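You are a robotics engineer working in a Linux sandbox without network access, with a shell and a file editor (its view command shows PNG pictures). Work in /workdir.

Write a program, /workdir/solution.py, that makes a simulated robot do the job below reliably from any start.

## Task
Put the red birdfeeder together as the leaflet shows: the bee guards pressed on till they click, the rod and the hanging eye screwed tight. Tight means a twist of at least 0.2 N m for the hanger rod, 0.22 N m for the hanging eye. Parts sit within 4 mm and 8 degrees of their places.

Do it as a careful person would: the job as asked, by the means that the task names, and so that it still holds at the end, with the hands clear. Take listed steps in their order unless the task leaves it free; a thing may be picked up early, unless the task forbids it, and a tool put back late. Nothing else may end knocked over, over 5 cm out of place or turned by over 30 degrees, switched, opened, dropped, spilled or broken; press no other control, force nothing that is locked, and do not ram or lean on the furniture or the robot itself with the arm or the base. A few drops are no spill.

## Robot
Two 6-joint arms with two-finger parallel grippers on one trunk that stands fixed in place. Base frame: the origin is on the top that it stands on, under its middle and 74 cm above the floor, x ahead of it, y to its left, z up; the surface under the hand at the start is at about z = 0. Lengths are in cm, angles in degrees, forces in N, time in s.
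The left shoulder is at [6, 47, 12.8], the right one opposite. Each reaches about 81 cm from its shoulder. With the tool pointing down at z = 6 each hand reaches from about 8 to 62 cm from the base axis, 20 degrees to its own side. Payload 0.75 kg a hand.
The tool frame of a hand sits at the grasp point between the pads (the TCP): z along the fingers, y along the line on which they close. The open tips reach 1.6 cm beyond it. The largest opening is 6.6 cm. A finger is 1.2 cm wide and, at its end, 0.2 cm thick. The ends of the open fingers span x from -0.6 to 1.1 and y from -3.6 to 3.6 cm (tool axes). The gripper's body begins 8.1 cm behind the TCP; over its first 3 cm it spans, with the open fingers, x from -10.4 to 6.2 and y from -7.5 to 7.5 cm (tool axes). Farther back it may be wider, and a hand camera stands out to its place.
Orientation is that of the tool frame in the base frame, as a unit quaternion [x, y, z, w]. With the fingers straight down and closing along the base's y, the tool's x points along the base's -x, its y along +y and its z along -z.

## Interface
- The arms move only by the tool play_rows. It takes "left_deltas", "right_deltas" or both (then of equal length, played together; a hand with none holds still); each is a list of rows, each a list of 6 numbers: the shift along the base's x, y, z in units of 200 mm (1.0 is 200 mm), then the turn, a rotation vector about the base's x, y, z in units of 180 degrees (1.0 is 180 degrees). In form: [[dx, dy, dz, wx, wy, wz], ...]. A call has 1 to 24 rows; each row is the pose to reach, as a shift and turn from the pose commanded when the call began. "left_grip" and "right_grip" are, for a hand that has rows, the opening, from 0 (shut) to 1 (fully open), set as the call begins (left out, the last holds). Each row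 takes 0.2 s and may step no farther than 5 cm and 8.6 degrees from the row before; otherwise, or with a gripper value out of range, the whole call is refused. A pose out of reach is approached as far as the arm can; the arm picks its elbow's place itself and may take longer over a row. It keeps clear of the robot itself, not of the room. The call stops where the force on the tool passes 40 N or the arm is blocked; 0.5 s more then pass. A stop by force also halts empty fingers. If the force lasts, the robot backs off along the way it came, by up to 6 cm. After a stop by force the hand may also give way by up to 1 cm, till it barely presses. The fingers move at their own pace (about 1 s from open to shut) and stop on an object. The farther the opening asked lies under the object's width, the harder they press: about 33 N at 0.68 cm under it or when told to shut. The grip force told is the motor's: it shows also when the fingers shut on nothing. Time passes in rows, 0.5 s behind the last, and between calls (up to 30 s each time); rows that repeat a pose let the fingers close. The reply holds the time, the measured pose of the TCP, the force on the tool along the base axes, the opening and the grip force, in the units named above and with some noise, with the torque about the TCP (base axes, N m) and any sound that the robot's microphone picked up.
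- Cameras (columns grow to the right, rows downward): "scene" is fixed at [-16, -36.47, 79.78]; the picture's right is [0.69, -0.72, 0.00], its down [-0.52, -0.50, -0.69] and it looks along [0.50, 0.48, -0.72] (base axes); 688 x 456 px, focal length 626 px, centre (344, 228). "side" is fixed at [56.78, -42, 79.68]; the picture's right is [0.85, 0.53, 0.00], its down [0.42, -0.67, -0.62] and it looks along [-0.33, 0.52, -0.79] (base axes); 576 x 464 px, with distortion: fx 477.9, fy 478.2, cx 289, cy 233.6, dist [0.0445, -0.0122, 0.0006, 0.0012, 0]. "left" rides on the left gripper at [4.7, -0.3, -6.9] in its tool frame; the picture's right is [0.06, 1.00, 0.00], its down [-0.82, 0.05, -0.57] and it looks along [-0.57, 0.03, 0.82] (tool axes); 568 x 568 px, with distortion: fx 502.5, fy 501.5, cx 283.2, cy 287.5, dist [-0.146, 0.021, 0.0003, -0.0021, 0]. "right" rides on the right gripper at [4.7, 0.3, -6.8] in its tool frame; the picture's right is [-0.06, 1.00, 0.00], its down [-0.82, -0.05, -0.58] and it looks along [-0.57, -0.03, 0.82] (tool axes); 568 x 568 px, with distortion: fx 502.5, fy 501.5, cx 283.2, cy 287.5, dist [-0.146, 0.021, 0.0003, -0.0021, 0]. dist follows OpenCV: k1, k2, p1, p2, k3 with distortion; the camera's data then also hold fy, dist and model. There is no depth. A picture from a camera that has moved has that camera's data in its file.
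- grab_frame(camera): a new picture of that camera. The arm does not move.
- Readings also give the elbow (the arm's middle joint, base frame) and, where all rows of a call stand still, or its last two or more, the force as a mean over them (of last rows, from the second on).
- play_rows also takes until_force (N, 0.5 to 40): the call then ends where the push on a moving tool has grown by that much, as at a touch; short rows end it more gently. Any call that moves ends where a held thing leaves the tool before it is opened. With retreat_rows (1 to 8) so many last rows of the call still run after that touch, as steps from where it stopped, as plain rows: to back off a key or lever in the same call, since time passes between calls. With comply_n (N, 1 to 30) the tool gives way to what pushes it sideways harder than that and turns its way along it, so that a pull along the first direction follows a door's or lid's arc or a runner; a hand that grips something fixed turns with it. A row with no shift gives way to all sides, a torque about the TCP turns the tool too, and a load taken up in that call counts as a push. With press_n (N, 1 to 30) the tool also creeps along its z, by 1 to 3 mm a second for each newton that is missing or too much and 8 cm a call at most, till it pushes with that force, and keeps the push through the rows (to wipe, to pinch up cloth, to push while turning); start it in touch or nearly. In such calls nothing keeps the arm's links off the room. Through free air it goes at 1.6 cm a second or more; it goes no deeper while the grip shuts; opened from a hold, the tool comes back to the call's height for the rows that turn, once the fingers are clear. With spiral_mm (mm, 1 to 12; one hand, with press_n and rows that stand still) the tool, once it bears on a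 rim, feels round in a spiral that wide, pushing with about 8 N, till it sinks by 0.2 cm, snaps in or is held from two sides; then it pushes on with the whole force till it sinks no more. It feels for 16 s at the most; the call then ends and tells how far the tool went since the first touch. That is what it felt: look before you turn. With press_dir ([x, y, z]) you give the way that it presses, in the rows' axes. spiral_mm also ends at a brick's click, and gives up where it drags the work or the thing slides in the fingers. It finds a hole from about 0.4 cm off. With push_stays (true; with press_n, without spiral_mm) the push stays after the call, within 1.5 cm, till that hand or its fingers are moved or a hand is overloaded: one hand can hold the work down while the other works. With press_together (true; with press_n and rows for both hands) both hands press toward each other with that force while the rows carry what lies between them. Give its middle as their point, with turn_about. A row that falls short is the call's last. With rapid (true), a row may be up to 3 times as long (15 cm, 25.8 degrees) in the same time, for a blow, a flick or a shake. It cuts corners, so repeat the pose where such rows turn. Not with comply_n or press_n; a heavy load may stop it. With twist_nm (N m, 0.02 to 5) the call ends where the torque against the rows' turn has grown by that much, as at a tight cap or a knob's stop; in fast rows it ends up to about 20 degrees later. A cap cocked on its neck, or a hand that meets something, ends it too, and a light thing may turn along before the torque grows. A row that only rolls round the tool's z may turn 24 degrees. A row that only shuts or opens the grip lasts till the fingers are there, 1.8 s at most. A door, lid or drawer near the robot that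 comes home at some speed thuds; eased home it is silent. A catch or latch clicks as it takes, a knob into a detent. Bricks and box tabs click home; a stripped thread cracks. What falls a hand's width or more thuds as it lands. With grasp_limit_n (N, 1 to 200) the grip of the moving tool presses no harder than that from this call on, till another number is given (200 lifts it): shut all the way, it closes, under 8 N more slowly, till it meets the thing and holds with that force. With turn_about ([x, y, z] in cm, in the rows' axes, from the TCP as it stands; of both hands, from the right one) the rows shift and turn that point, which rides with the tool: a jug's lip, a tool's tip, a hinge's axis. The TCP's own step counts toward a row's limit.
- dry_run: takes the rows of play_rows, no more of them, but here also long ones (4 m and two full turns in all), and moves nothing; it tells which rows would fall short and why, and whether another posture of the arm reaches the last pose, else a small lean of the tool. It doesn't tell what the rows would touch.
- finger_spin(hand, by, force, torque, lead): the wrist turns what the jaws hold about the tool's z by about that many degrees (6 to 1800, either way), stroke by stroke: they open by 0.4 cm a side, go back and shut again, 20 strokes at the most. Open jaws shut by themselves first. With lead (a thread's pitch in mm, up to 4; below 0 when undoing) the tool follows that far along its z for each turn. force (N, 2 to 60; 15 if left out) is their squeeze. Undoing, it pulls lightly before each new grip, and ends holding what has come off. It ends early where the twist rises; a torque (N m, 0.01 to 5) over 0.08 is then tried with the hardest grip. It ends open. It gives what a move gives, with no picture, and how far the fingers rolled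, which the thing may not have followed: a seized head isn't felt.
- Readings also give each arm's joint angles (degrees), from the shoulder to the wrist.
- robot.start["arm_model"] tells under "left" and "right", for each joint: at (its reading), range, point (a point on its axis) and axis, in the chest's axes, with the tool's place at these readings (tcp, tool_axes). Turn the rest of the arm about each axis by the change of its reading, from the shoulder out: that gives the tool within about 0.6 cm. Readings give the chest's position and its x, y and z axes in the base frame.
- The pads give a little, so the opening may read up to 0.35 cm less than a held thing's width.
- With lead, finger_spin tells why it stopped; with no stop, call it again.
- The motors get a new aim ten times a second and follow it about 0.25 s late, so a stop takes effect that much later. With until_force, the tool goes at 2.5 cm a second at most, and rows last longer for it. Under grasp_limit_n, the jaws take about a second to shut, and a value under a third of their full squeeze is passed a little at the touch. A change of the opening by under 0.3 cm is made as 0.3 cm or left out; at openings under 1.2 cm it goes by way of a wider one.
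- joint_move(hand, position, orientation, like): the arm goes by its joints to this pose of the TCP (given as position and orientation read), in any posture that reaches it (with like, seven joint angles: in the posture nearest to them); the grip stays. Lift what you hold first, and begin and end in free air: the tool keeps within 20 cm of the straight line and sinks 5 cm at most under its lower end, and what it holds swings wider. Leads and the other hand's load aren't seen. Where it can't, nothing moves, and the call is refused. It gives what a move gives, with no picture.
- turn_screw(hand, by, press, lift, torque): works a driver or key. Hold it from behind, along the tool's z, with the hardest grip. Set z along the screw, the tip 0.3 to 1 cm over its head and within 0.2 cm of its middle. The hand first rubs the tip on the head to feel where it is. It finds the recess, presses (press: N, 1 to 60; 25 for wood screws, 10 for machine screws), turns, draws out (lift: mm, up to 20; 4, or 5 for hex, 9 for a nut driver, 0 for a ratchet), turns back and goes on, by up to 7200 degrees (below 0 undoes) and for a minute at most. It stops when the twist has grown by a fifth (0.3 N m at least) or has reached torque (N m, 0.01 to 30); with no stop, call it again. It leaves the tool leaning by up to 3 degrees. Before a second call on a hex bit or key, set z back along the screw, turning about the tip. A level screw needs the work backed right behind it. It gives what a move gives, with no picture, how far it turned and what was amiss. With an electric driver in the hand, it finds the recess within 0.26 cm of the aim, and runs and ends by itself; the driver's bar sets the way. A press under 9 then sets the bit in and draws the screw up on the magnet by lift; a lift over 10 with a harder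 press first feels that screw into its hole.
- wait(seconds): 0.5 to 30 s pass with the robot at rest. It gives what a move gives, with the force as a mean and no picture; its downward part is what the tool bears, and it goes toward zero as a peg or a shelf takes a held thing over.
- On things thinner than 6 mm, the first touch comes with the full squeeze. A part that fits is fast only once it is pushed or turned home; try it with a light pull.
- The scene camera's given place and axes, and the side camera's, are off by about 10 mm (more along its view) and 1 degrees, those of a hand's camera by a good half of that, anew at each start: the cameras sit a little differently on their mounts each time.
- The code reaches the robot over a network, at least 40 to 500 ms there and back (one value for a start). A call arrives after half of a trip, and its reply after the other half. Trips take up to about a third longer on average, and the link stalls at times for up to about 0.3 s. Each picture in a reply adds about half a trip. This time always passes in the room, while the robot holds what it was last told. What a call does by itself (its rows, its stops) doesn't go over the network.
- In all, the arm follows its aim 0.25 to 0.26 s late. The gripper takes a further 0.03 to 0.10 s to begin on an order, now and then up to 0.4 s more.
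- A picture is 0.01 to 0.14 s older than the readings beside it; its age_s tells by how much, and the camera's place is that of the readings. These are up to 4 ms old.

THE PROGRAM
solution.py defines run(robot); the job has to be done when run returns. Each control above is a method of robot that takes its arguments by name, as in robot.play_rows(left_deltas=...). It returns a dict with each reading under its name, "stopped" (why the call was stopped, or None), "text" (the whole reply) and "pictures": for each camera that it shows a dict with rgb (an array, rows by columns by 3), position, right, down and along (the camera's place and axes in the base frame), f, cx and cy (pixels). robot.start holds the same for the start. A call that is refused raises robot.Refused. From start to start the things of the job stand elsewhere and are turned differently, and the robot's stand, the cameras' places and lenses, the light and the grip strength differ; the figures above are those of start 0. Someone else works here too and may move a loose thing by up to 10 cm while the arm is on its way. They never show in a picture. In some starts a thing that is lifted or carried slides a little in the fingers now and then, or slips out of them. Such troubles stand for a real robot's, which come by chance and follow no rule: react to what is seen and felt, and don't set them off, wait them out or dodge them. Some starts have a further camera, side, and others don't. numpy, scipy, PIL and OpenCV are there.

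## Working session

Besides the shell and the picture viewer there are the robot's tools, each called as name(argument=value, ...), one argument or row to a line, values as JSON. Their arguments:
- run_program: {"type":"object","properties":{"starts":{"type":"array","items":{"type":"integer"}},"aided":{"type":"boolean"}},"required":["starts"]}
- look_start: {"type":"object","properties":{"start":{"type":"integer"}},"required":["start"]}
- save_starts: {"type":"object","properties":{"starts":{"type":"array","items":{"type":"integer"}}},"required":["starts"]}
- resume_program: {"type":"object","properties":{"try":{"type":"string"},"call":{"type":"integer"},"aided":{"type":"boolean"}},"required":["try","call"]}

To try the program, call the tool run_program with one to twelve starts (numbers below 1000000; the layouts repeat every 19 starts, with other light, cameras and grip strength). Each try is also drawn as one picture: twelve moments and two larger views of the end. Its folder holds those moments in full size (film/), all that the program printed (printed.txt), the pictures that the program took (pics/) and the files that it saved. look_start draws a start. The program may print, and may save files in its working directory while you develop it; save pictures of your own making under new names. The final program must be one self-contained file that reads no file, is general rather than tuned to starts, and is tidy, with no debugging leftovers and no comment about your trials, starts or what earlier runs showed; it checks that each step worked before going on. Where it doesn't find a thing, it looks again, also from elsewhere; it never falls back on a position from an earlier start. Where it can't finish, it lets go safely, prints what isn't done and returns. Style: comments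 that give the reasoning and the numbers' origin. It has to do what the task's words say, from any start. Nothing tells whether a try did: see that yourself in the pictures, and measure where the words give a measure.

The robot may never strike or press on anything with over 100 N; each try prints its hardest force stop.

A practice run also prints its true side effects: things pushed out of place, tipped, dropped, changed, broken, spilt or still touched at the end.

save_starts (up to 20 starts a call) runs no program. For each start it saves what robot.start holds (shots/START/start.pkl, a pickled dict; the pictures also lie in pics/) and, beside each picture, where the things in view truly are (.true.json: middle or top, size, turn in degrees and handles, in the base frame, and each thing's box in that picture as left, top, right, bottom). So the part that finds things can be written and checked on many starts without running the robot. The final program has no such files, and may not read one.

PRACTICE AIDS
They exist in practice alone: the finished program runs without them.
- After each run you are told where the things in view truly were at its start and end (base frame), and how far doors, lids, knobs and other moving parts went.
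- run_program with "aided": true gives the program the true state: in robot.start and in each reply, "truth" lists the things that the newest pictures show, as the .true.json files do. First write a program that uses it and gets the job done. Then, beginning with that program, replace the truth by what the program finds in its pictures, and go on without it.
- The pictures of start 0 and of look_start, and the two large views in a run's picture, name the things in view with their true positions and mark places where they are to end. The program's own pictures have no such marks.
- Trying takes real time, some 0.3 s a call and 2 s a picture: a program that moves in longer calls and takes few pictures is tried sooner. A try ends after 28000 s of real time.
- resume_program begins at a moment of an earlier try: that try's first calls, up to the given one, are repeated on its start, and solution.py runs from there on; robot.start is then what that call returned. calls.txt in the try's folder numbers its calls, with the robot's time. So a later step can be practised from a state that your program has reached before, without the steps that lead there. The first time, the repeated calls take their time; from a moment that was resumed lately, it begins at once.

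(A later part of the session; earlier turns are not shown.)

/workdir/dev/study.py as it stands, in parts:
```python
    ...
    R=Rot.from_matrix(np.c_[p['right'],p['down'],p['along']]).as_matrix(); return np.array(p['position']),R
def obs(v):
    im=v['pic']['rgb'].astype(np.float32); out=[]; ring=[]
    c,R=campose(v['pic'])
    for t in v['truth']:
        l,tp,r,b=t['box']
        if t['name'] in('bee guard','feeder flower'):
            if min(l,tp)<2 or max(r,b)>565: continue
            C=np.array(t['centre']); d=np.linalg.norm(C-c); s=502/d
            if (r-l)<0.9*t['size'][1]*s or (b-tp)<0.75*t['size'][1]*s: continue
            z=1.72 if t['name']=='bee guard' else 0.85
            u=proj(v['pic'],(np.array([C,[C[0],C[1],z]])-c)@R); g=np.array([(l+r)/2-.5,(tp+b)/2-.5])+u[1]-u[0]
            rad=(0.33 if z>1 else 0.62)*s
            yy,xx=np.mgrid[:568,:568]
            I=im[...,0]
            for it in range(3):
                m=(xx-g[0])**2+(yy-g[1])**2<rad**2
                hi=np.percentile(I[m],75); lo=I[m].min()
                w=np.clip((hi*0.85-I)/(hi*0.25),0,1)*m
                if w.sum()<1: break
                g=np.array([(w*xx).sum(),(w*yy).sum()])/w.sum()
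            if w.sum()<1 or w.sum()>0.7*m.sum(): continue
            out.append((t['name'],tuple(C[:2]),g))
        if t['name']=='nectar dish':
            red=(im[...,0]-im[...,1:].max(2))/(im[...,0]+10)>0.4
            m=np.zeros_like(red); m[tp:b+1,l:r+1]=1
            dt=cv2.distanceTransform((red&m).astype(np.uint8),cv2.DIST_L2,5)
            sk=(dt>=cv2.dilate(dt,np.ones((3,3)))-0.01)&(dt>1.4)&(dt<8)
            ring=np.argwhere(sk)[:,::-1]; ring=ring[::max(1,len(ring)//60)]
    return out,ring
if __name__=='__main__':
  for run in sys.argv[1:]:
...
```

View /workdir/dev/out/a.png

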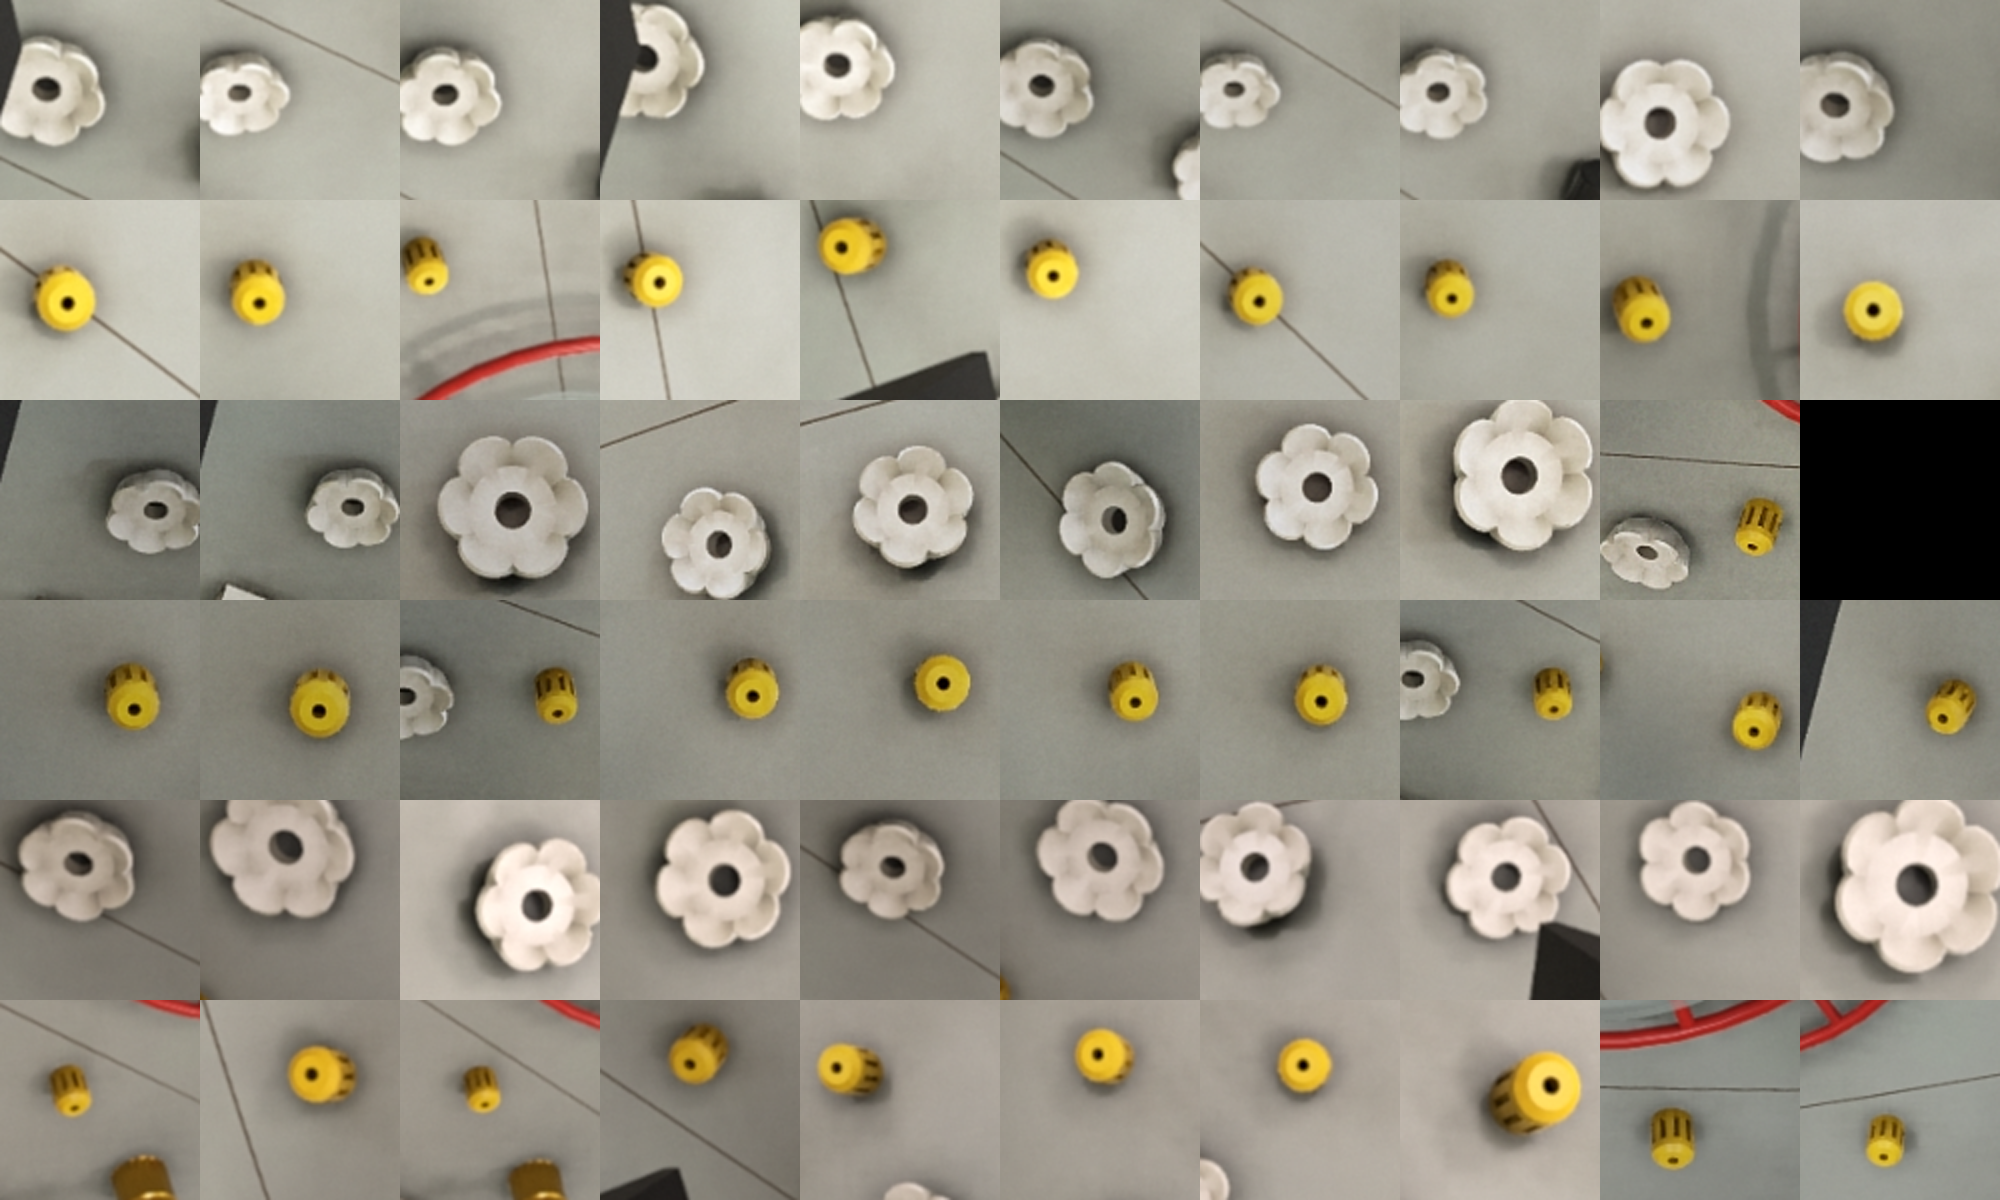

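```bash
cd /workdir; cat > dev/vis.py <<'E'
import cv2, numpy as np
from scipy.spatial.transform import Rotation as Rot
UP=np.array([0,0,1.])
def unit(v): return v/np.linalg.norm(v,axis=-1,keepdims=True)
class Shot:
    def __init__(s,pic):
        s.f=np.array([pic['f'],pic.get('fy',pic['f'])]); s.c0=np.array([pic['cx'],pic['cy']]); s.dist=np.array(pic.get('dist',np.zeros(5)),float)
        s.c=np.array(pic['position'],float); s.R=Rot.from_matrix(np.c_[pic['right'],pic['down'],pic['along']]).as_matrix()
        im=pic['rgb'].astype(np.float32)
        sm=im[::4,::4].reshape(-1,3); m=(sm.min(1)>0.7*sm.max(1))&(sm.max(1)>70)
        grey=np.median(sm[m],0) if m.sum()>200 else np.ones(3)*150
        s.im=im/grey.astype(np.float32)
    def pix(s,X):
        x=X[...,0]/X[...,2]; y=X[...,1]/X[...,2]; k1,k2,p1,p2,k3=s.dist; r=x*x+y*y; g=1+r*(k1+r*(k2+r*k3))
        uv=np.stack([x*g+2*p1*x*y+p2*(r+2*x*x),y*g+p1*(r+2*y*y)+2*p2*x*y],-1)*s.f+s.c0
        uv[(X[...,2]<0.5)|(r>1.3)]=-999
        return uv
    def project(s,X): return s.pix((np.asarray(X,float)-s.c)@s.R)
    def rays(s,uv):
        K=np.array([[s.f[0],0,s.c0[0]],[0,s.f[1],s.c0[1]],[0,0,1]])
        x=cv2.undistortPointsIter(np.array(uv,float).reshape(-1,1,2),K,s.dist,None,None,(3,30,1e-9)).reshape(-1,2)
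        return np.c_[x,np.ones(len(x))]
    def on_plane(s,uv,z):
        w=s.rays(uv)@s.R.T; return s.c+w*((z-s.c[2])/w[:,2:])
    def sample(s,uv,im=None):
        uv=uv.astype(np.float32)
        return cv2.remap(s.im if im is None else im,uv[...,0],uv[...,1],cv2.INTER_LINEAR,borderMode=cv2.BORDER_CONSTANT,borderValue=0)
    def flat(s,lo,hi,z,step):
        x,y=np.meshgrid(np.arange(lo[0],hi[0],step),np.arange(lo[1],hi[1],step),indexing='ij')
        return s.sample(s.project(np.stack([x,y,np.full_like(x,z)],-1)))
def ringk(r0,r1):
    n=int(np.ceil(r1)); d=np.hypot(*np.mgrid[-n:n+1,-n:n+1]); return ((d>=r0)&(d<=r1)).astype(np.uint8)
def polar(s,c,radii,n=36):
    a=np.arange(n)*2*np.pi/n; d=np.c_[np.cos(a),np.sin(a),0*a]
    return s.sample(s.project(c+d[:,None]*np.asarray(radii)[None,:,None])),d
def fit_hole(s,c,r):
    c=np.array(c,float)
    for it in range(3):
        rad=np.linspace(0,2*r,41); P,d=polar(s,c,rad,24); I=P[...,0]+P[...,1]
        out=np.median(I[:,32:38],1); inn=I[:,10:16].mean(1)
        mid=(out+inn)/2
        k=np.array([40-np.argmax((I[i,:36]<mid[i])[::-1])-5 for i in range(24)]).clip(1,38)
        i=np.arange(24); e=rad[k]+(mid-I[i,k])/np.maximum(I[i,k+1]-I[i,k],1e-3)*rad[1]; e=e.clip(0,2*r)
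        A=np.c_[d[:,:2],np.ones(24)]; w=np.ones(24)
        for _ in range(4):
            x=np.linalg.lstsq(A*w[:,None],e*w,rcond=None)[0]; res=e-A@x; w=1/np.sqrt(1+(res/(0.08*r))**2)
        c[:2]+=x[:2]
    return c,x[2],np.median(np.abs(res))
def holes(s,z,r,r0,r1,step):
    b=s.on_plane([[0,0],[567,0],[0,450],[567,450],[283,0],[283,567]],z)[:,:2]
    lo=np.maximum(b.min(0),np.maximum(s.c[:2]-45,[0,-50])); hi=np.minimum(b.max(0),np.minimum(s.c[:2]+45,[66,62]))
    F=s.flat(lo,hi,z,step); I=(F[...,0]+F[...,1])/2
    k=ringk(0,r*0.8/step).astype(np.float32); disc=cv2.filter2D(I,-1,k/k.sum())
    ring=cv2.erode(I,ringk(r0/step,r1/step)); sc=(ring-disc)/(ring+0.2)
    pk=np.argwhere((sc>0.1)&(sc>=cv2.dilate(sc,np.ones((9,9)))))
    return [(np.r_[lo+p*step,z],sc[tuple(p)]) for p in pk]
def flowers(s):
    out=[]
    for c,sc in holes(s,0.85,0.4,0.6,1.0,0.1):
        c,r,e=fit_hole(s,c,0.4)
        P,d=polar(s,c,[0.7,0.9,1.1]); col=np.median(P.reshape(-1,3),0)
        if 0.33<r<0.5 and e<0.03 and col.min()>0.8*col.max(): out.append((c,r,e,sc))
    return out
def guards(s):
    out=[]
    for c,sc in holes(s,1.72,0.17,0.3,0.5,0.05):
        P,d=polar(s,c,[0.35,0.45]); col=np.median(P.reshape(-1,3),0)
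        if col[2]>0.5*col[1] or col[1]<0.65*col[0]: continue
        c,r,e=fit_hole(s,c,0.17)
        if 0.1<r<0.25 and e<0.03: out.append((c,r,e,sc))
    return out
E
cd dev; python3 - <<'E'
import re
s=open('study.py').read()
a=s.index('def obs(v):'); b=s.index("if __name__")
s=s[:a]+'''import vis
def obs(v):
    S=vis.Shot(v['pic']); out=[]
    for name,f in(('bee guard',vis.guards),('feeder flower',vis.flowers)):
        T=np.array([t['centre'] for t in v['truth'] if t['name']==name])
        for c,r,e,sc in f(S):
            d=np.linalg.norm(T[:,:2]-c[:2],axis=1); k=d.argsort()
            if d[k[0]]<3.5 and d[k[1]]>d[k[0]]+1.5: out.append((name,tuple(T[k[0],:2]),S.project(c[None])[0]))
            else: print('unmatched',name,c,r,d[k[0]])
    im=S.im
    dish=[t['centre'] for t in v['truth'] if t['name']=='nectar dish'][0]
    red=(im[...,0]-im[...,1:].max(2))/(im[...,0]+.1)>0.4
    dt=cv2.distanceTransform(red.astype(np.uint8),cv2.DIST_L2,5)
    sk=(dt>=cv2.dilate(dt,np.ones((3,3)))-0.01)&(dt>1.4)&(dt<8)
    ring=np.argwhere(sk)[:,::-1]
    if len(ring):
        X=S.on_plane(ring,2.0); ring=ring[np.abs(np.hypot(*(X[:,:2]-dish[:2]).T)-9.7)<2.5]; ring=ring[::max(1,len(ring)//40)]
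    return out,ring
'''+s[b:]
open('study.py','w').write(s)
E
time python3 study.py ../runs/005_start*; time python3 study2.py ../runs/005_start*
```

```text
unmatched bee guard [33.69  2.92  1.72] 0.17388639763477337 3.6020565626532677
unmatched feeder flower [39.84  0.28  0.85] 0.34089265341410707 5.67511920062416
unmatched feeder flower [40.73 -7.87  0.85] 0.4241707656560552 3.2143428988476748
unmatched bee guard [32.62  2.36  1.72] 0.1618963276941109 3.552791409731783
unmatched bee guard [33.58  2.45  1.72] 0.17172852809574668 3.9148313921402385
unmatched feeder flower [41.61 -7.58  0.85] 0.4525418557109879 3.6129094237014443
unmatched feeder flower [50.17 -5.66  0.85] 0.4617970699559356 4.396174207833874
unmatched bee guard [50.04 27.59  1.72] 0.20266059896392535 28.749807338631893
unmatched bee guard [27.78 19.38  1.72] 0.18393505998415294 14.151304403975924
unmatched bee guard [28.54 19.17  1.72] 0.1984454461461793 13.772622760113693
unmatched bee guard [27.84 20.13  1.72] 0.18049894201458966 14.865248917566976
unmatched bee guard [27.53 20.34  1.72] 0.19974415585397134 15.144227151817512
../runs/005_start0 [7, 4, 6, 7, 3, 4, 6, 5, 8, 4, 8, 7, 9, 8, 7, 5, 5, 6, 4, 3, 3, 6, 1, 8, 7, 4, 4, 0, 1, 1, 5, 0, 1, 0, 3, 3, 1, 2, 1, 4, 0, 3, 0, 0]
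unmatched bee guard [27.38 10.44  1.72] 0.18663886656498663 22.259952992779702
unmatched bee guard [ 31.51 -21.1    1.72] 0.19657889377698548 4.57661942155665
unmatched bee guard [ 35.04 -15.11   1.72] 0.19896431140216847 4.41417409793128
unmatched bee guard [50.11 -6.47  1.72] 0.20720994806308998 4.814784014545405
unmatched bee guard [49.51 -5.77  1.72] 0.18283266965945652 3.9111121926508066
unmatched bee guard [50.   -7.13  1.72] 0.19624705282561833 5.187100797967468
../runs/005_start4 [4, 6, 6, 3, 4, 5, 5, 5, 6, 1, 6, 7, 4, 5, 5, 7, 3, 4, 4, 2, 3, 3, 0, 1, 0, 2, 0, 0, 0, 0, 1, 0, 0, 0, 2, 1, 0, 0, 0, 0, 0, 1, 0, 0]
unmatched bee guard [30.18 10.9   1.72] 0.20679364750578477 15.354720719120692
unmatched bee guard [ 38.94 -22.97   1.72] 0.1754664258812221 2.4916940179831464
unmatched feeder flower [ 35.01 -24.12   0.85] 0.4722875034779003 3.554593363770127
unmatched feeder flower [ 43.12 -16.86   0.85] 0.4761033410767296 3.5765802299065457
unmatched feeder flower [ 52.21 -22.78   0.85] 0.48882554710507775 4.317850525086769
../runs/005_start7 [4, 8, 5, 5, 4, 4, 5, 5, 4, 0, 5, 4, 6, 1, 5, 4, 1, 2, 3, 1, 2, 1, 1, 2, 2, 1, 0, 0, 0, 0, 2, 0, 0, 0, 1, 1, 1, 0, 1, 1, 0, 0, 0, 0]
../runs/005_start0 right ['off'] med px 0.32 90% 0.73 off [-0.82 -0.27  0.18  2.68 -0.26 -4.4 ] cam [-0.48  0.22 -0.2  -0.4   0.23 -0.09] flex [ 0.  0.  0. -0.  0. -0.] play [ 0. -0.  0.  0.  0.  0.] base [-0.  0. -0. -0.  0.  0.] geo [-0.01 -0.19 -0.17]
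../runs/005_start0 right ['off', 'flex', 'play'] med px 0.25 90% 0.67 off [-0.81 -0.74  0.12  2.67 -0.43 -4.38] cam [-0.43  0.28 -0.18 -0.24  0.15 -0.14] flex [ 0.    0.05  0.07  0.27 -0.05  0.  ] play [-0.   -0.12  0.02 -0.   -0.01  0.07] base [ 0. -0.  0.  0. -0. -0.] geo [ 0.   -0.19 -0.15]
../runs/005_start0 left ['off'] med px 0.25 90% 0.77 off [-0.41  0.12  0.11  0.62 -0.14  1.74] cam [ 0.14  0.03 -0.19  0.01 -0.35 -0.38] flex [ 0.  0. -0.  0. -0.  0.] play [-0.  0. -0. -0. -0.  0.] base [-0.  0.  0. -0.  0. -0.] geo [-0.01 -0.22 -0.12]
../runs/005_start0 left ['off', 'flex', 'play'] med px 0.27 90% 0.75 off [-0.39  0.21  0.39  0.6  -0.07  1.74] cam [ 0.15  0.01 -0.19 -0.03 -0.38 -0.39] flex [-0.   -0.01 -0.1  -0.18  0.29 -0.  ] play [ 0.    0.03  0.06  0.   -0.01 -0.06] base [-0. -0. -0.  0.  0.  0.] geo [-0.02 -0.22 -0.12]
../runs/005_start4 right ['off'] med px 0.33 90% 0.85 off [ 0.29  0.14 -0.05  0.03 -0.81  3.62] cam [-0.91  0.03  0.13  0.42 -0.11  0.66] flex [-0.  0.  0. -0. -0. -0.] play [ 0.  0.  0. -0. -0. -0.] base [-0.  0.  0.  0. -0. -0.] geo [-0.04 -0.21 -0.16]
../runs/005_start4 right ['off', 'flex', 'play'] med px 0.25 90% 0.73 off [ 0.28 -0.46 -0.17  0.04 -1.03  3.97] cam [-0.88  0.1   0.12  0.59 -0.01  0.32] flex [0.   0.06 0.1  0.26 0.01 0.04] play [ 0.   -0.07 -0.03 -0.   -0.01 -0.1 ] base [-0.  0.  0.  0. -0. -0.] geo [-0.04 -0.19 -0.16]
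../runs/005_start4 left ['off'] med px 1.76 90% 4.8 off [-1.98 -0.35  0.1   2.76  1.99  0.16] cam [-0.17 -0.26  0.14  0.05  0.11  0.06] flex [ 0. -0.  0. -0. -0. -0.] play [-0. -0. -0. -0. -0.  0.] base [-0.  0. -0.  0.  0. -0.] geo [ 0.39 -0.04 -0.08]
../runs/005_start4 left ['off', 'flex', 'play'] med px 1.0 90% 3.56 off [-1.97  0.48  0.69  2.73  2.16  0.15] cam [-0.15 -0.41  0.14 -0.25  0.06  0.04] flex [-0.   -0.06 -0.24 -0.07  0.34 -0.  ] play [ 0.    0.08  0.11 -0.02  0.    0.  ] base [ 0.  0. -0. -0.  0. -0.] geo [ 0.14 -0.27 -0.08]
../runs/005_start7 right ['off'] med px 0.26 90% 0.8 off [ 1.28  0.24 -0.43 -2.68 -1.14 -1.79] cam [ 0.47 -0.25  0.31  0.17 -0.04 -0.24] flex [-0. -0. -0. -0. -0. -0.] play [-0.  0.  0.  0.  0.  0.] base [0. 0. 0. 0. 0. 0.] geo [-0.03 -0.24 -0.14]
../runs/005_start7 right ['off', 'flex', 'play'] med px 0.25 90% 0.71 off [ 1.29  0.35 -0.87 -2.68 -1.06 -1.77] cam [ 0.46 -0.28  0.36  0.1  -0.01 -0.2 ] flex [-0.   -0.01  0.12 -0.13 -0.11 -0.05] play [-0.    0.06 -0.14  0.01  0.01 -0.03] base [-0.  0.  0.  0. -0. -0.] geo [-0.03 -0.23 -0.15]
../runs/005_start7 left ['off'] med px 0.38 90% 0.93 off [-0.85 -0.16  0.1   1.    0.89  0.4 ] cam [ 0.11 -0.04  0.11  1.   -0.16 -0.12] flex [-0.  0. -0. -0.  0.  0.] play [ 0. -0.  0. -0. -0. -0.] base [-0.  0. -0.  0.  0. -0.] geo [ 0.01 -0.18 -0.1 ]
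../runs/005_start7 left ['off', 'flex', 'play'] med px 0.33 90% 1.05 off [-0.83  0.18 -0.26  0.96  1.05  0.37] cam [ 0.12 -0.2   0.19  0.76 -0.18 -0.17] flex [ 0.   -0.04  0.05 -0.03  0.2   0.  ] play [ 0.    0.03 -0.04  0.01 -0.02  0.03] base [-0. -0. -0.  0. -0. -0.] geo [-0.02 -0.24 -0.1 ]
real	0m17.608s
user	0m16.707s
sys	0m2.446s

real	0m35.820s
user	0m59.967s
sys	0m0.164s
```

```bash
cd /workdir
mkdir -p src; cat > src/10_head.py <<'E'
import cv2
import numpy as np
from scipy.optimize import least_squares
from scipy.spatial.transform import Rotation

UP = np.array([0.0, 0.0, 1.0])


class Trouble(Exception):
    """A step that didn't work and that the caller may try again."""


def unit(v):
    return v / np.linalg.norm(v, axis=-1, keepdims=True)


def turn(vector):
    """Rotation matrix of a rotation vector in degrees."""
    return cv2.Rodrigues(np.radians(np.asarray(vector, float)))[0]


def turn_of(matrix):
    """Rotation vector in degrees of a rotation matrix."""
    return Rotation.from_matrix(matrix).as_rotvec(degrees=True)


def heading(degrees):
    return np.array([np.cos(np.radians(degrees)), np.sin(np.radians(degrees)), 0.0])


def bearing(v):
    return float(np.degrees(np.arctan2(v[1], v[0])))


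def wrap(degrees, period=360.0):
    return (degrees + period / 2) % period - period / 2


def at_height(p, z):
    return np.array([p[0], p[1], z], float)


def apart(a, b):
    """Distance as seen from above."""
    return float(np.hypot(a[0] - b[0], a[1] - b[1]))


def tool_axes(yaw, lean=0.0):
    """Fingers down and the camera looking toward yaw; lean swings the tips that way."""
    return turn([0, 0, yaw]) @ turn([0, 180 - lean, 0])


E
cat > src/20_arm.py <<'E'
# ------------------------------------------------------------------ the arms

MOVING = [0, 1, 3, 4, 5, 6]      # the third of the seven readings is no joint here
# Half the angle by which each joint trails its command through friction, in
# degrees, measured by moving to and fro in small steps.
SLACK = np.array([0.33, 0.60, 0.65, 0.30, 0.28, 0.20])


class Arm:
    """One arm: its kinematics, the errors of its readings, and moves in true coordinates."""

    def __init__(self, robot, side):
        self.robot, self.side = robot, side
        model, start = robot.start["arm_model"][side], robot.start
        chest = np.array(start["chest position"])
        self.q0 = np.array(model["at"])[MOVING]
        self.limits = np.array(model["range"])[MOVING]
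        self.points = np.array(model["point"])[MOVING] + chest
        self.axes = unit(np.array(model["axis"])[MOVING])
        self.tcp0 = np.array(model["tcp"]) + chest
        self.tool0 = Rotation.from_matrix(np.array(model["tool_axes"]).T).as_matrix()
        self.shoulder = self.points[1]
        self.offsets = np.zeros(6)      # true joint angle less its reading
        self.mount = np.zeros(6)        # the camera's shift and turn, in its own axes
        self.trail = np.zeros(6)        # where each joint's command lies within its slack
        self.opening = 6.6
        self.take(start)

    def take(self, reply):
        """Keep the readings of a reply."""
        side = self.side
        self.read_p = np.array(reply[side + "_position"], float)
        self.read_R = Rotation.from_quat(reply[side + "_orientation"]).as_matrix()
        self.q = np.array(reply[side + "_joint angles"], float)[MOVING]
        self.width = reply[side + "_grip_width"]
        self.force = np.array(reply[side + "_ft_force"], float)
        self.torque = np.array(reply[side + "_ft_torque"], float)

    def chain(self, q):
        """Tool pose, and a point and the direction of each joint's axis, at angles q."""
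        R, t, points, axes = np.eye(3), np.zeros(3), [], []
        for point, axis, angle in zip(self.points, self.axes, q - self.q0):
            points.append(R @ point + t)
            axes.append(R @ axis)
            step = turn(axis * angle)
            t, R = t + R @ (point - step @ point), R @ step
        return R @ self.tcp0 + t, R @ self.tool0, np.array(points), np.array(axes)

    def jacobian(self, q):
        """Tool shift (cm) and turn (degrees) per degree of each joint."""
        p, _, points, axes = self.chain(q)
        return np.vstack([np.radians(np.cross(axes, p - points)).T, axes.T])

    def solve(self, p, R, q):
        """True joint angles near q for a pose, or None where there are none."""
        q = np.array(q, float)
        for _ in range(40):
            p1, R1 = self.chain(q)[:2]
            miss = np.r_[p - p1, turn_of(R @ R1.T)]
            if np.abs(miss).max() < 1e-3:
                return q
            J = self.jacobian(q)
            step = np.linalg.solve(J.T @ J + 1e-5 * np.eye(6), J.T @ miss)
            q += step * min(1.0, 25 / np.abs(step).max())
        return None

    def pose(self):
        """The true tool pose: the reading, moved as the joint offsets move it."""
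        p0, R0 = self.chain(self.q)[:2]
        p1, R1 = self.chain(self.q + self.offsets)[:2]
        return self.read_p + p1 - p0, R1 @ R0.T @ self.read_R

    def rows_for(self, path):
        """Rows that take the true tool through the poses of path, with the slack taken up."""
        p, R = self.pose()
        q = self.solve(p, R, self.q + self.offsets)
        p0, R0 = self.chain(q - self.offsets + self.trail * SLACK)[:2]
        rows, trail = [], self.trail.copy()
        for p, R in path:
            goal = self.solve(p, R, q)
            if goal is None:
                raise Trouble("a pose is out of reach")
            trail = np.clip(trail + (goal - q) / 0.04, -1, 1)
            q = goal
            p1, R1 = self.chain(q - self.offsets + trail * SLACK)[:2]
            rows.append(np.r_[(p1 - p0) / 20, turn_of(R1 @ R0.T) / 180].tolist())
        return rows, trail

    def play(self, rows, opening=None, **options):
        if opening is not None:
            self.opening = opening
            options[self.side + "_grip"] = float(np.clip(opening / 6.6, 0, 1))
        reply = self.robot.play_rows(**{self.side + "_deltas": rows}, **options)
        self.take(reply)
        return reply

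    def line(self, p, R=None, step=3.6):
        """Poses from here to (p, R); with the slack they stay under a row's 5 cm and 8.6 degrees."""
        p0, R0 = self.pose()
        swing = turn_of((R0 if R is None else R) @ R0.T)
        n = max(1, int(np.ceil(max(np.linalg.norm(p - p0) / step, np.linalg.norm(swing) / 6.5))))
        return [(p0 + (p - p0) * k / n, turn(swing * k / n) @ R0) for k in range(1, n + 1)]

    def move(self, p, R=None, step=3.6, opening=None, **options):
        path = self.line(np.asarray(p, float), R, step)
        while path:
            rows, self.trail = self.rows_for(path[:24])
            reply = self.play(rows, opening, **options)
            path = [] if reply["stopped"] else path[24:]
        return reply

    def grip(self, opening, **options):
        return self.play([[0.0] * 6], opening, **options)


E
cat > dev/exp_common.py <<'E'
import pickle, time
LOG=[]; _f=open('log.txt','w')
np.set_printoptions(precision=2,suppress=True,linewidth=200)
def say(*a): print(*a,file=_f,flush=True)
def snap(arm,tag='',cam=None):
    o=arm.robot.grab_frame(camera=cam or arm.side)
    LOG.append(dict(tag=tag,side=arm.side,pic=o['pictures'][cam or arm.side],q=arm.q.copy(),pose=arm.pose(),width=arm.width,truth=o.get('truth')))
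    pickle.dump(LOG,open('log.pkl','wb'))
    return o
E
cat > dev/e1.py <<'E'
def run(robot):
    L=Arm(robot,'left'); R=Arm(robot,'right')
    L.offsets=np.array([-0.41,0.12,0.11,0.62,-0.14,1.74]); R.offsets=np.array([-0.82,-0.27,0.18,2.68,-0.26,-4.4])
    T={t['name']:np.array(t['centre']) for t in robot.start['truth']}
    def fine(A,p,Q,n=5):
        out=[]
        for k in range(n):
            o=A.move(p,Q); e=A.pose()[0]-p; out.append(e)
            g=A.solve(p,Q,A.q)
            say(A.side,k,p,'err',e,'dq',A.solve(*A.pose(),A.q)-g,'trail',A.trail,'F',A.force,o['clock'])
    def view(A,c,yaw,lean,d,tag):
        Q=tool_axes(yaw,lean); p=c-Q@(np.array([4.7,0,-6.9])+d*unit(np.array([-0.40,0,0.92])))
        A.move(at_height(p,max(p[2],16)),Q); A.move(p,Q); snap(A,tag); A.move(at_height(p,max(p[2],16)),Q)
    R.move([30,-25,20],tool_axes(30))
    for yaw,lean in((0,0),(-70,-15),(-30,25)):
        view(L,at_height(T['feeder cover'],2),yaw,lean,17,'cover')
    for yaw,lean in((0,-10),(-40,25)):
        view(L,at_height(T['ant moat'],1.5),yaw,lean,14,'moat')
    for yaw,lean,d in((-20,35,22),(-50,20,20)):
        view(L,at_height(T['hanger rod'],5.5),yaw,lean,d,'rod')
    for yaw,lean in((0,0),(-80,30),(-40,-15)):
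        view(L,at_height(T['nectar dish'],4),yaw,lean,17,'dish')
    for yaw,lean in((-60,0),(-20,20),(-90,20)):
        view(L,at_height(T['hanging eye'],1.2),yaw,lean,14,'eye')
    rng=np.random.default_rng(0)
    for k in range(4):
        c=np.array([rng.uniform(20,36),rng.uniform(10,30),14]); Q=tool_axes(rng.uniform(-90,30))
        L.move(c+[0,0,3],Q); fine(L,c,Q)
    L.move([28,42,20],tool_axes(0))
    for c in([40.1,-12.5,.7],[26.8,-13.6,.9]):
        for yaw,lean in((50,0),(0,30),(90,-15)):
            view(R,np.array(c),yaw,lean,13,'small')
    for k in range(3):
        c=np.array([rng.uniform(20,36),rng.uniform(-15,-3),10]); Q=tool_axes(rng.uniform(-30,90))
        R.move(c+[0,0,3],Q); fine(R,c,Q)
    R.move([28,-18,18],tool_axes(45,45)); snap(R,'ext','scene'); snap(R,'ext','side')
    for lean in (45,-35):
      for yaw in (0,45,90):
        say(yaw,lean,robot.dry_run(right_deltas=[np.r_[0,0,0,turn_of(tool_axes(yaw,lean)@R.pose()[1].T)/180].tolist()])['text'])
    R.move([30,-12,16],tool_axes(0,0))
    L.move([30,22,18],tool_axes(-90,45)); snap(L,'hand'); R.grip(2); snap(L,'hand')
    o=robot.joint_move(hand='right',position=[30,-14,16],orientation=[0,1,0,0]); say(o['text'])
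E
cat > build.sh <<'E'
#!/bin/bash
# ./build.sh            -> final program;  ./build.sh dev/e1.py -> library + experiment
cd /workdir
if [ -z "$1" ]; then cat src/*.py > solution.py; else cat src/*.py dev/exp_common.py "$@" > solution.py; fi
python3 -m py_compile solution.py
E
chmod +x build.sh; ./build.sh dev/e1.py
```

```text
(no output)
```

run_program(
  starts=[0],
  aided=true,
)

```text
start 0: the program crashed; ended at 72 s after 53 calls; force stops 0; side effects: none; picture: runs/006_start0/film.png
truly, at the start (base frame, cm): nectar dish middle [28.1, 19.8, 3.4], turned -5.0 degrees; feeder cover middle [35.0, 43.7, 1.5], turned 90.0 degrees; feeder flower middle [19.9, 4.1, 0.7], turned -106.0 degrees; feeder flower middle [53.5, -11.8, 0.7], turned -121.0 degrees; feeder flower middle [40.1, -12.5, 0.7], turned -47.0 degrees; feeder flower middle [46.6, -3.1, 0.7], turned -19.0 degrees; feeder flower middle [38.8, -5.3, 0.7], turned -101.0 degrees; ant moat middle [51.4, 45.4, 1.3], turned 118.0 degrees; bee guard middle [31.4, 5.7, 0.9], turned -106.0 degrees; bee guard middle [18.1, -3.0, 0.9], turned -1.0 degrees; bee guard middle [26.8, -13.6, 0.9], turned -170.0 degrees; bee guard middle [42.7, -19.5, 0.9], turned 169.0 degrees; bee guard middle [32.5, -10.8, 0.9], turned -152.0 degrees; hanger rod middle [46.8, 28.6, 5.5], turned 54.0 degrees; hanging eye middle [39.7, 3.8, 1.2], turned 116.0 degrees; foam sieve middle [24.0, -28.0, 1.4], turned -90.0 degrees
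truly, at the end (base frame, cm): nectar dish middle [28.1, 19.8, 3.4], turned -5.0 degrees; feeder cover middle [35.0, 43.7, 1.5], turned 90.0 degrees; feeder flower middle [19.9, 4.1, 0.7], turned -106.0 degrees; feeder flower middle [53.5, -11.8, 0.7], turned -121.0 degrees; feeder flower middle [40.1, -12.5, 0.7], turned -47.0 degrees; feeder flower middle [46.6, -3.1, 0.7], turned -19.0 degrees; feeder flower middle [38.8, -5.3, 0.7], turned -101.0 degrees; ant moat middle [51.4, 45.4, 1.3], turned 118.0 degrees; bee guard middle [31.4, 5.7, 0.9], turned -106.0 degrees; bee guard middle [18.1, -3.0, 0.9], turned -1.0 degrees; bee guard middle [26.8, -13.6, 0.9], turned -170.0 degrees; bee guard middle [42.7, -19.5, 0.9], turned 169.0 degrees; bee guard middle [32.5, -10.8, 0.9], turned -152.0 degrees; hanger rod middle [46.8, 28.6, 5.5], turned 54.0 degrees; hanging eye middle [39.7, 3.8, 1.2], turned 116.0 degrees; foam sieve middle [24.0, -28.0, 1.4], turned -90.0 degrees
Traceback (most recent call last):
  File "solution.py", line 200, in run
    view(L,at_height(T['hanging eye'],1.2),yaw,lean,14,'eye')
    ~~~~^^^^^^^^^^^^^^^^^^^^^^^^^^^^^^^^^^^^^^^^^^^^^^^^^^^^^
  File "solution.py", line 189, in view
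    A.move(at_height(p,max(p[2],16)),Q); A.move(p,Q); snap(A,tag); A.move(at_height(p,max(p[2],16)),Q)
                                                                   ~~~~~~^^^^^^^^^^^^^^^^^^^^^^^^^^^^^
  File "solution.py", line 160, in move
    reply = self.play(rows, opening, **options)
  File "solution.py", line 145, in play
    reply = self.robot.play_rows(**{self.side + "_deltas": rows}, **options)
Refused: row 1 steps farther than a row can; nothing moved
```

```bash
cd /workdir; cut -c1-220 runs/006_start0/log.txt | head -70
```

```text
(no output)
```

```bash
cd /workdir; python3 - <<'E'
s=open('src/20_arm.py').read()
a=s.index('    def rows_for('); 
s=s[:a]+'''    def commands(self, path):
        """Commanded poses that take the true tool through path, with the slack taken up.

        The first is the pose that is commanded now. Also gives the slack's state at the end.
        """
        q = self.solve(*self.pose(), self.q + self.offsets)
        trail = self.trail.copy()
        poses = [self.chain(q - self.offsets + trail * SLACK)[:2]]
        for p, R in path:
            goal = self.solve(p, R, q)
            if goal is None:
                raise Trouble("a pose is out of reach")
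            trail = np.clip(trail + (goal - q) / 0.04, -1, 1)
            q = goal
            poses += between(poses[-1], self.chain(q - self.offsets + trail * SLACK)[:2], 4.9, 8.5)
        return poses, trail

    def play(self, rows, opening=None, **options):
        if opening is not None:
            self.opening = opening
            options[self.side + "_grip"] = float(np.clip(opening / 6.6, 0, 1))
        reply = self.robot.play_rows(**{self.side + "_deltas": rows}, **options)
        self.take(reply)
        return reply

    def follow(self, path, opening=None, **options):
        poses, self.trail = self.commands(path)
        for k in range(0, len(poses) - 1, 24):
            p0, R0 = poses[k]
            rows = [np.r_[(p - p0) / 20, turn_of(R @ R0.T) / 180].tolist() for p, R in poses[k + 1:k + 25]]
            reply = self.play(rows, opening, **options)
            if reply["stopped"]:
                break
        return reply

    def roll(self, p, R):
        """The tool's yaw against the arm's own direction, which is what the last joint has to give."""
        return wrap(bearing(-R[:, 0]) - bearing(p - self.shoulder))

    def line(self, start, goal, step=3.8):
        """Poses on the straight line to goal, turning the way round that the wrist allows."""
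        (p0, R0), (p1, R1) = start, goal
        spin = (self.roll(p1, R1) - self.roll(p0, R0)
                + wrap(bearing(p1 - self.shoulder) - bearing(p0 - self.shoulder)))
        swing = turn_of(turn([0, 0, -spin]) @ R1 @ R0.T)
        n = int(max(np.linalg.norm(p1 - p0) / step, np.hypot(spin, np.linalg.norm(swing)) / 7.5)) + 1
        return [(p0 + (p1 - p0) * s, turn([0, 0, spin * s]) @ turn(swing * s) @ R0)
                for s in np.arange(1, n + 1) / n]

    def move(self, p, R=None, step=3.8, opening=None, **options):
        here = self.pose()
        goal = np.asarray(p, float), here[1] if R is None else R
        return self.follow(self.line(here, goal, step), opening, **options)

    def grip(self, opening, **options):
        return self.play([[0.0] * 6], opening, **options)


'''
open('src/20_arm.py','w').write(s)
open('src/10_head.py','a').write('''def between(start, goal, step, degrees):
    """Poses from start to goal, no farther apart than step and degrees."""
    shift, swing = goal[0] - start[0], turn_of(goal[1] @ start[1].T)
    n = int(max(np.linalg.norm(shift) / step, np.linalg.norm(swing) / degrees)) + 1
    return [(start[0] + shift * s, turn(swing * s) @ start[1]) for s in np.arange(1, n + 1) / n]


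''')
s=open('dev/e1.py').read()
a=s.index('    R.move([30,-25,20]'); b=s.index('    rng=np')
s=s[:a]+"    L.move([33,15,16],tool_axes(-30))\n"+s[b:]
s=s.replace("T={t['name']:np.array(t['centre']) for t in robot.start['truth']}","say(list(robot.start))")
open('dev/e1.py','w').write(s)
E
./build.sh dev/e1.py; tail -4 runs/006_start0/calls.txt
```

```text
49 66.5 s play_rows
50 69.7 s play_rows
51 71.0 s play_rows
52 71.3 s grab_frame
```

resume_program(
  try="runs/006_start0",
  call=1,
  aided=true,
)

```text
start 0: the program ran to its end; ended at 110 s after 83 calls; force stops 0; side effects: none; picture: runs/007_start0/film.png
truly, at the start (base frame, cm): nectar dish middle [28.1, 19.8, 3.4], turned -5.0 degrees; feeder cover middle [35.0, 43.7, 1.5], turned 90.0 degrees; feeder flower middle [19.9, 4.1, 0.7], turned -106.0 degrees; feeder flower middle [53.5, -11.8, 0.7], turned -121.0 degrees; feeder flower middle [40.1, -12.5, 0.7], turned -47.0 degrees; feeder flower middle [46.6, -3.1, 0.7], turned -19.0 degrees; feeder flower middle [38.8, -5.3, 0.7], turned -101.0 degrees; ant moat middle [51.4, 45.4, 1.3], turned 118.0 degrees; bee guard middle [31.4, 5.7, 0.9], turned -106.0 degrees; bee guard middle [18.1, -3.0, 0.9], turned -1.0 degrees; bee guard middle [26.8, -13.6, 0.9], turned -170.0 degrees; bee guard middle [42.7, -19.5, 0.9], turned 169.0 degrees; bee guard middle [32.5, -10.8, 0.9], turned -152.0 degrees; hanger rod middle [46.8, 28.6, 5.5], turned 54.0 degrees; hanging eye middle [39.7, 3.8, 1.2], turned 116.0 degrees; foam sieve middle [24.0, -28.0, 1.4], turned -90.0 degrees
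truly, at the end (base frame, cm): nectar dish middle [28.1, 19.8, 3.4], turned -5.0 degrees; feeder cover middle [35.0, 43.7, 1.5], turned 90.0 degrees; feeder flower middle [19.9, 4.1, 0.7], turned -106.0 degrees; feeder flower middle [53.5, -11.8, 0.7], turned -121.0 degrees; feeder flower middle [40.1, -12.5, 0.7], turned -47.0 degrees; feeder flower middle [46.6, -3.1, 0.7], turned -19.0 degrees; feeder flower middle [38.8, -5.3, 0.7], turned -101.0 degrees; ant moat middle [51.4, 45.4, 1.3], turned 118.0 degrees; bee guard middle [31.4, 5.7, 0.9], turned -106.0 degrees; bee guard middle [18.1, -3.0, 0.9], turned -1.0 degrees; bee guard middle [26.8, -13.6, 0.9], turned -170.0 degrees; bee guard middle [42.7, -19.5, 0.9], turned 169.0 degrees; bee guard middle [32.5, -10.8, 0.9], turned -152.0 degrees; hanger rod middle [46.8, 28.6, 5.5], turned 54.0 degrees; hanging eye middle [39.7, 3.8, 1.2], turned 116.0 degrees; foam sieve middle [24.0, -28.0, 1.4], turned -90.0 degrees
```

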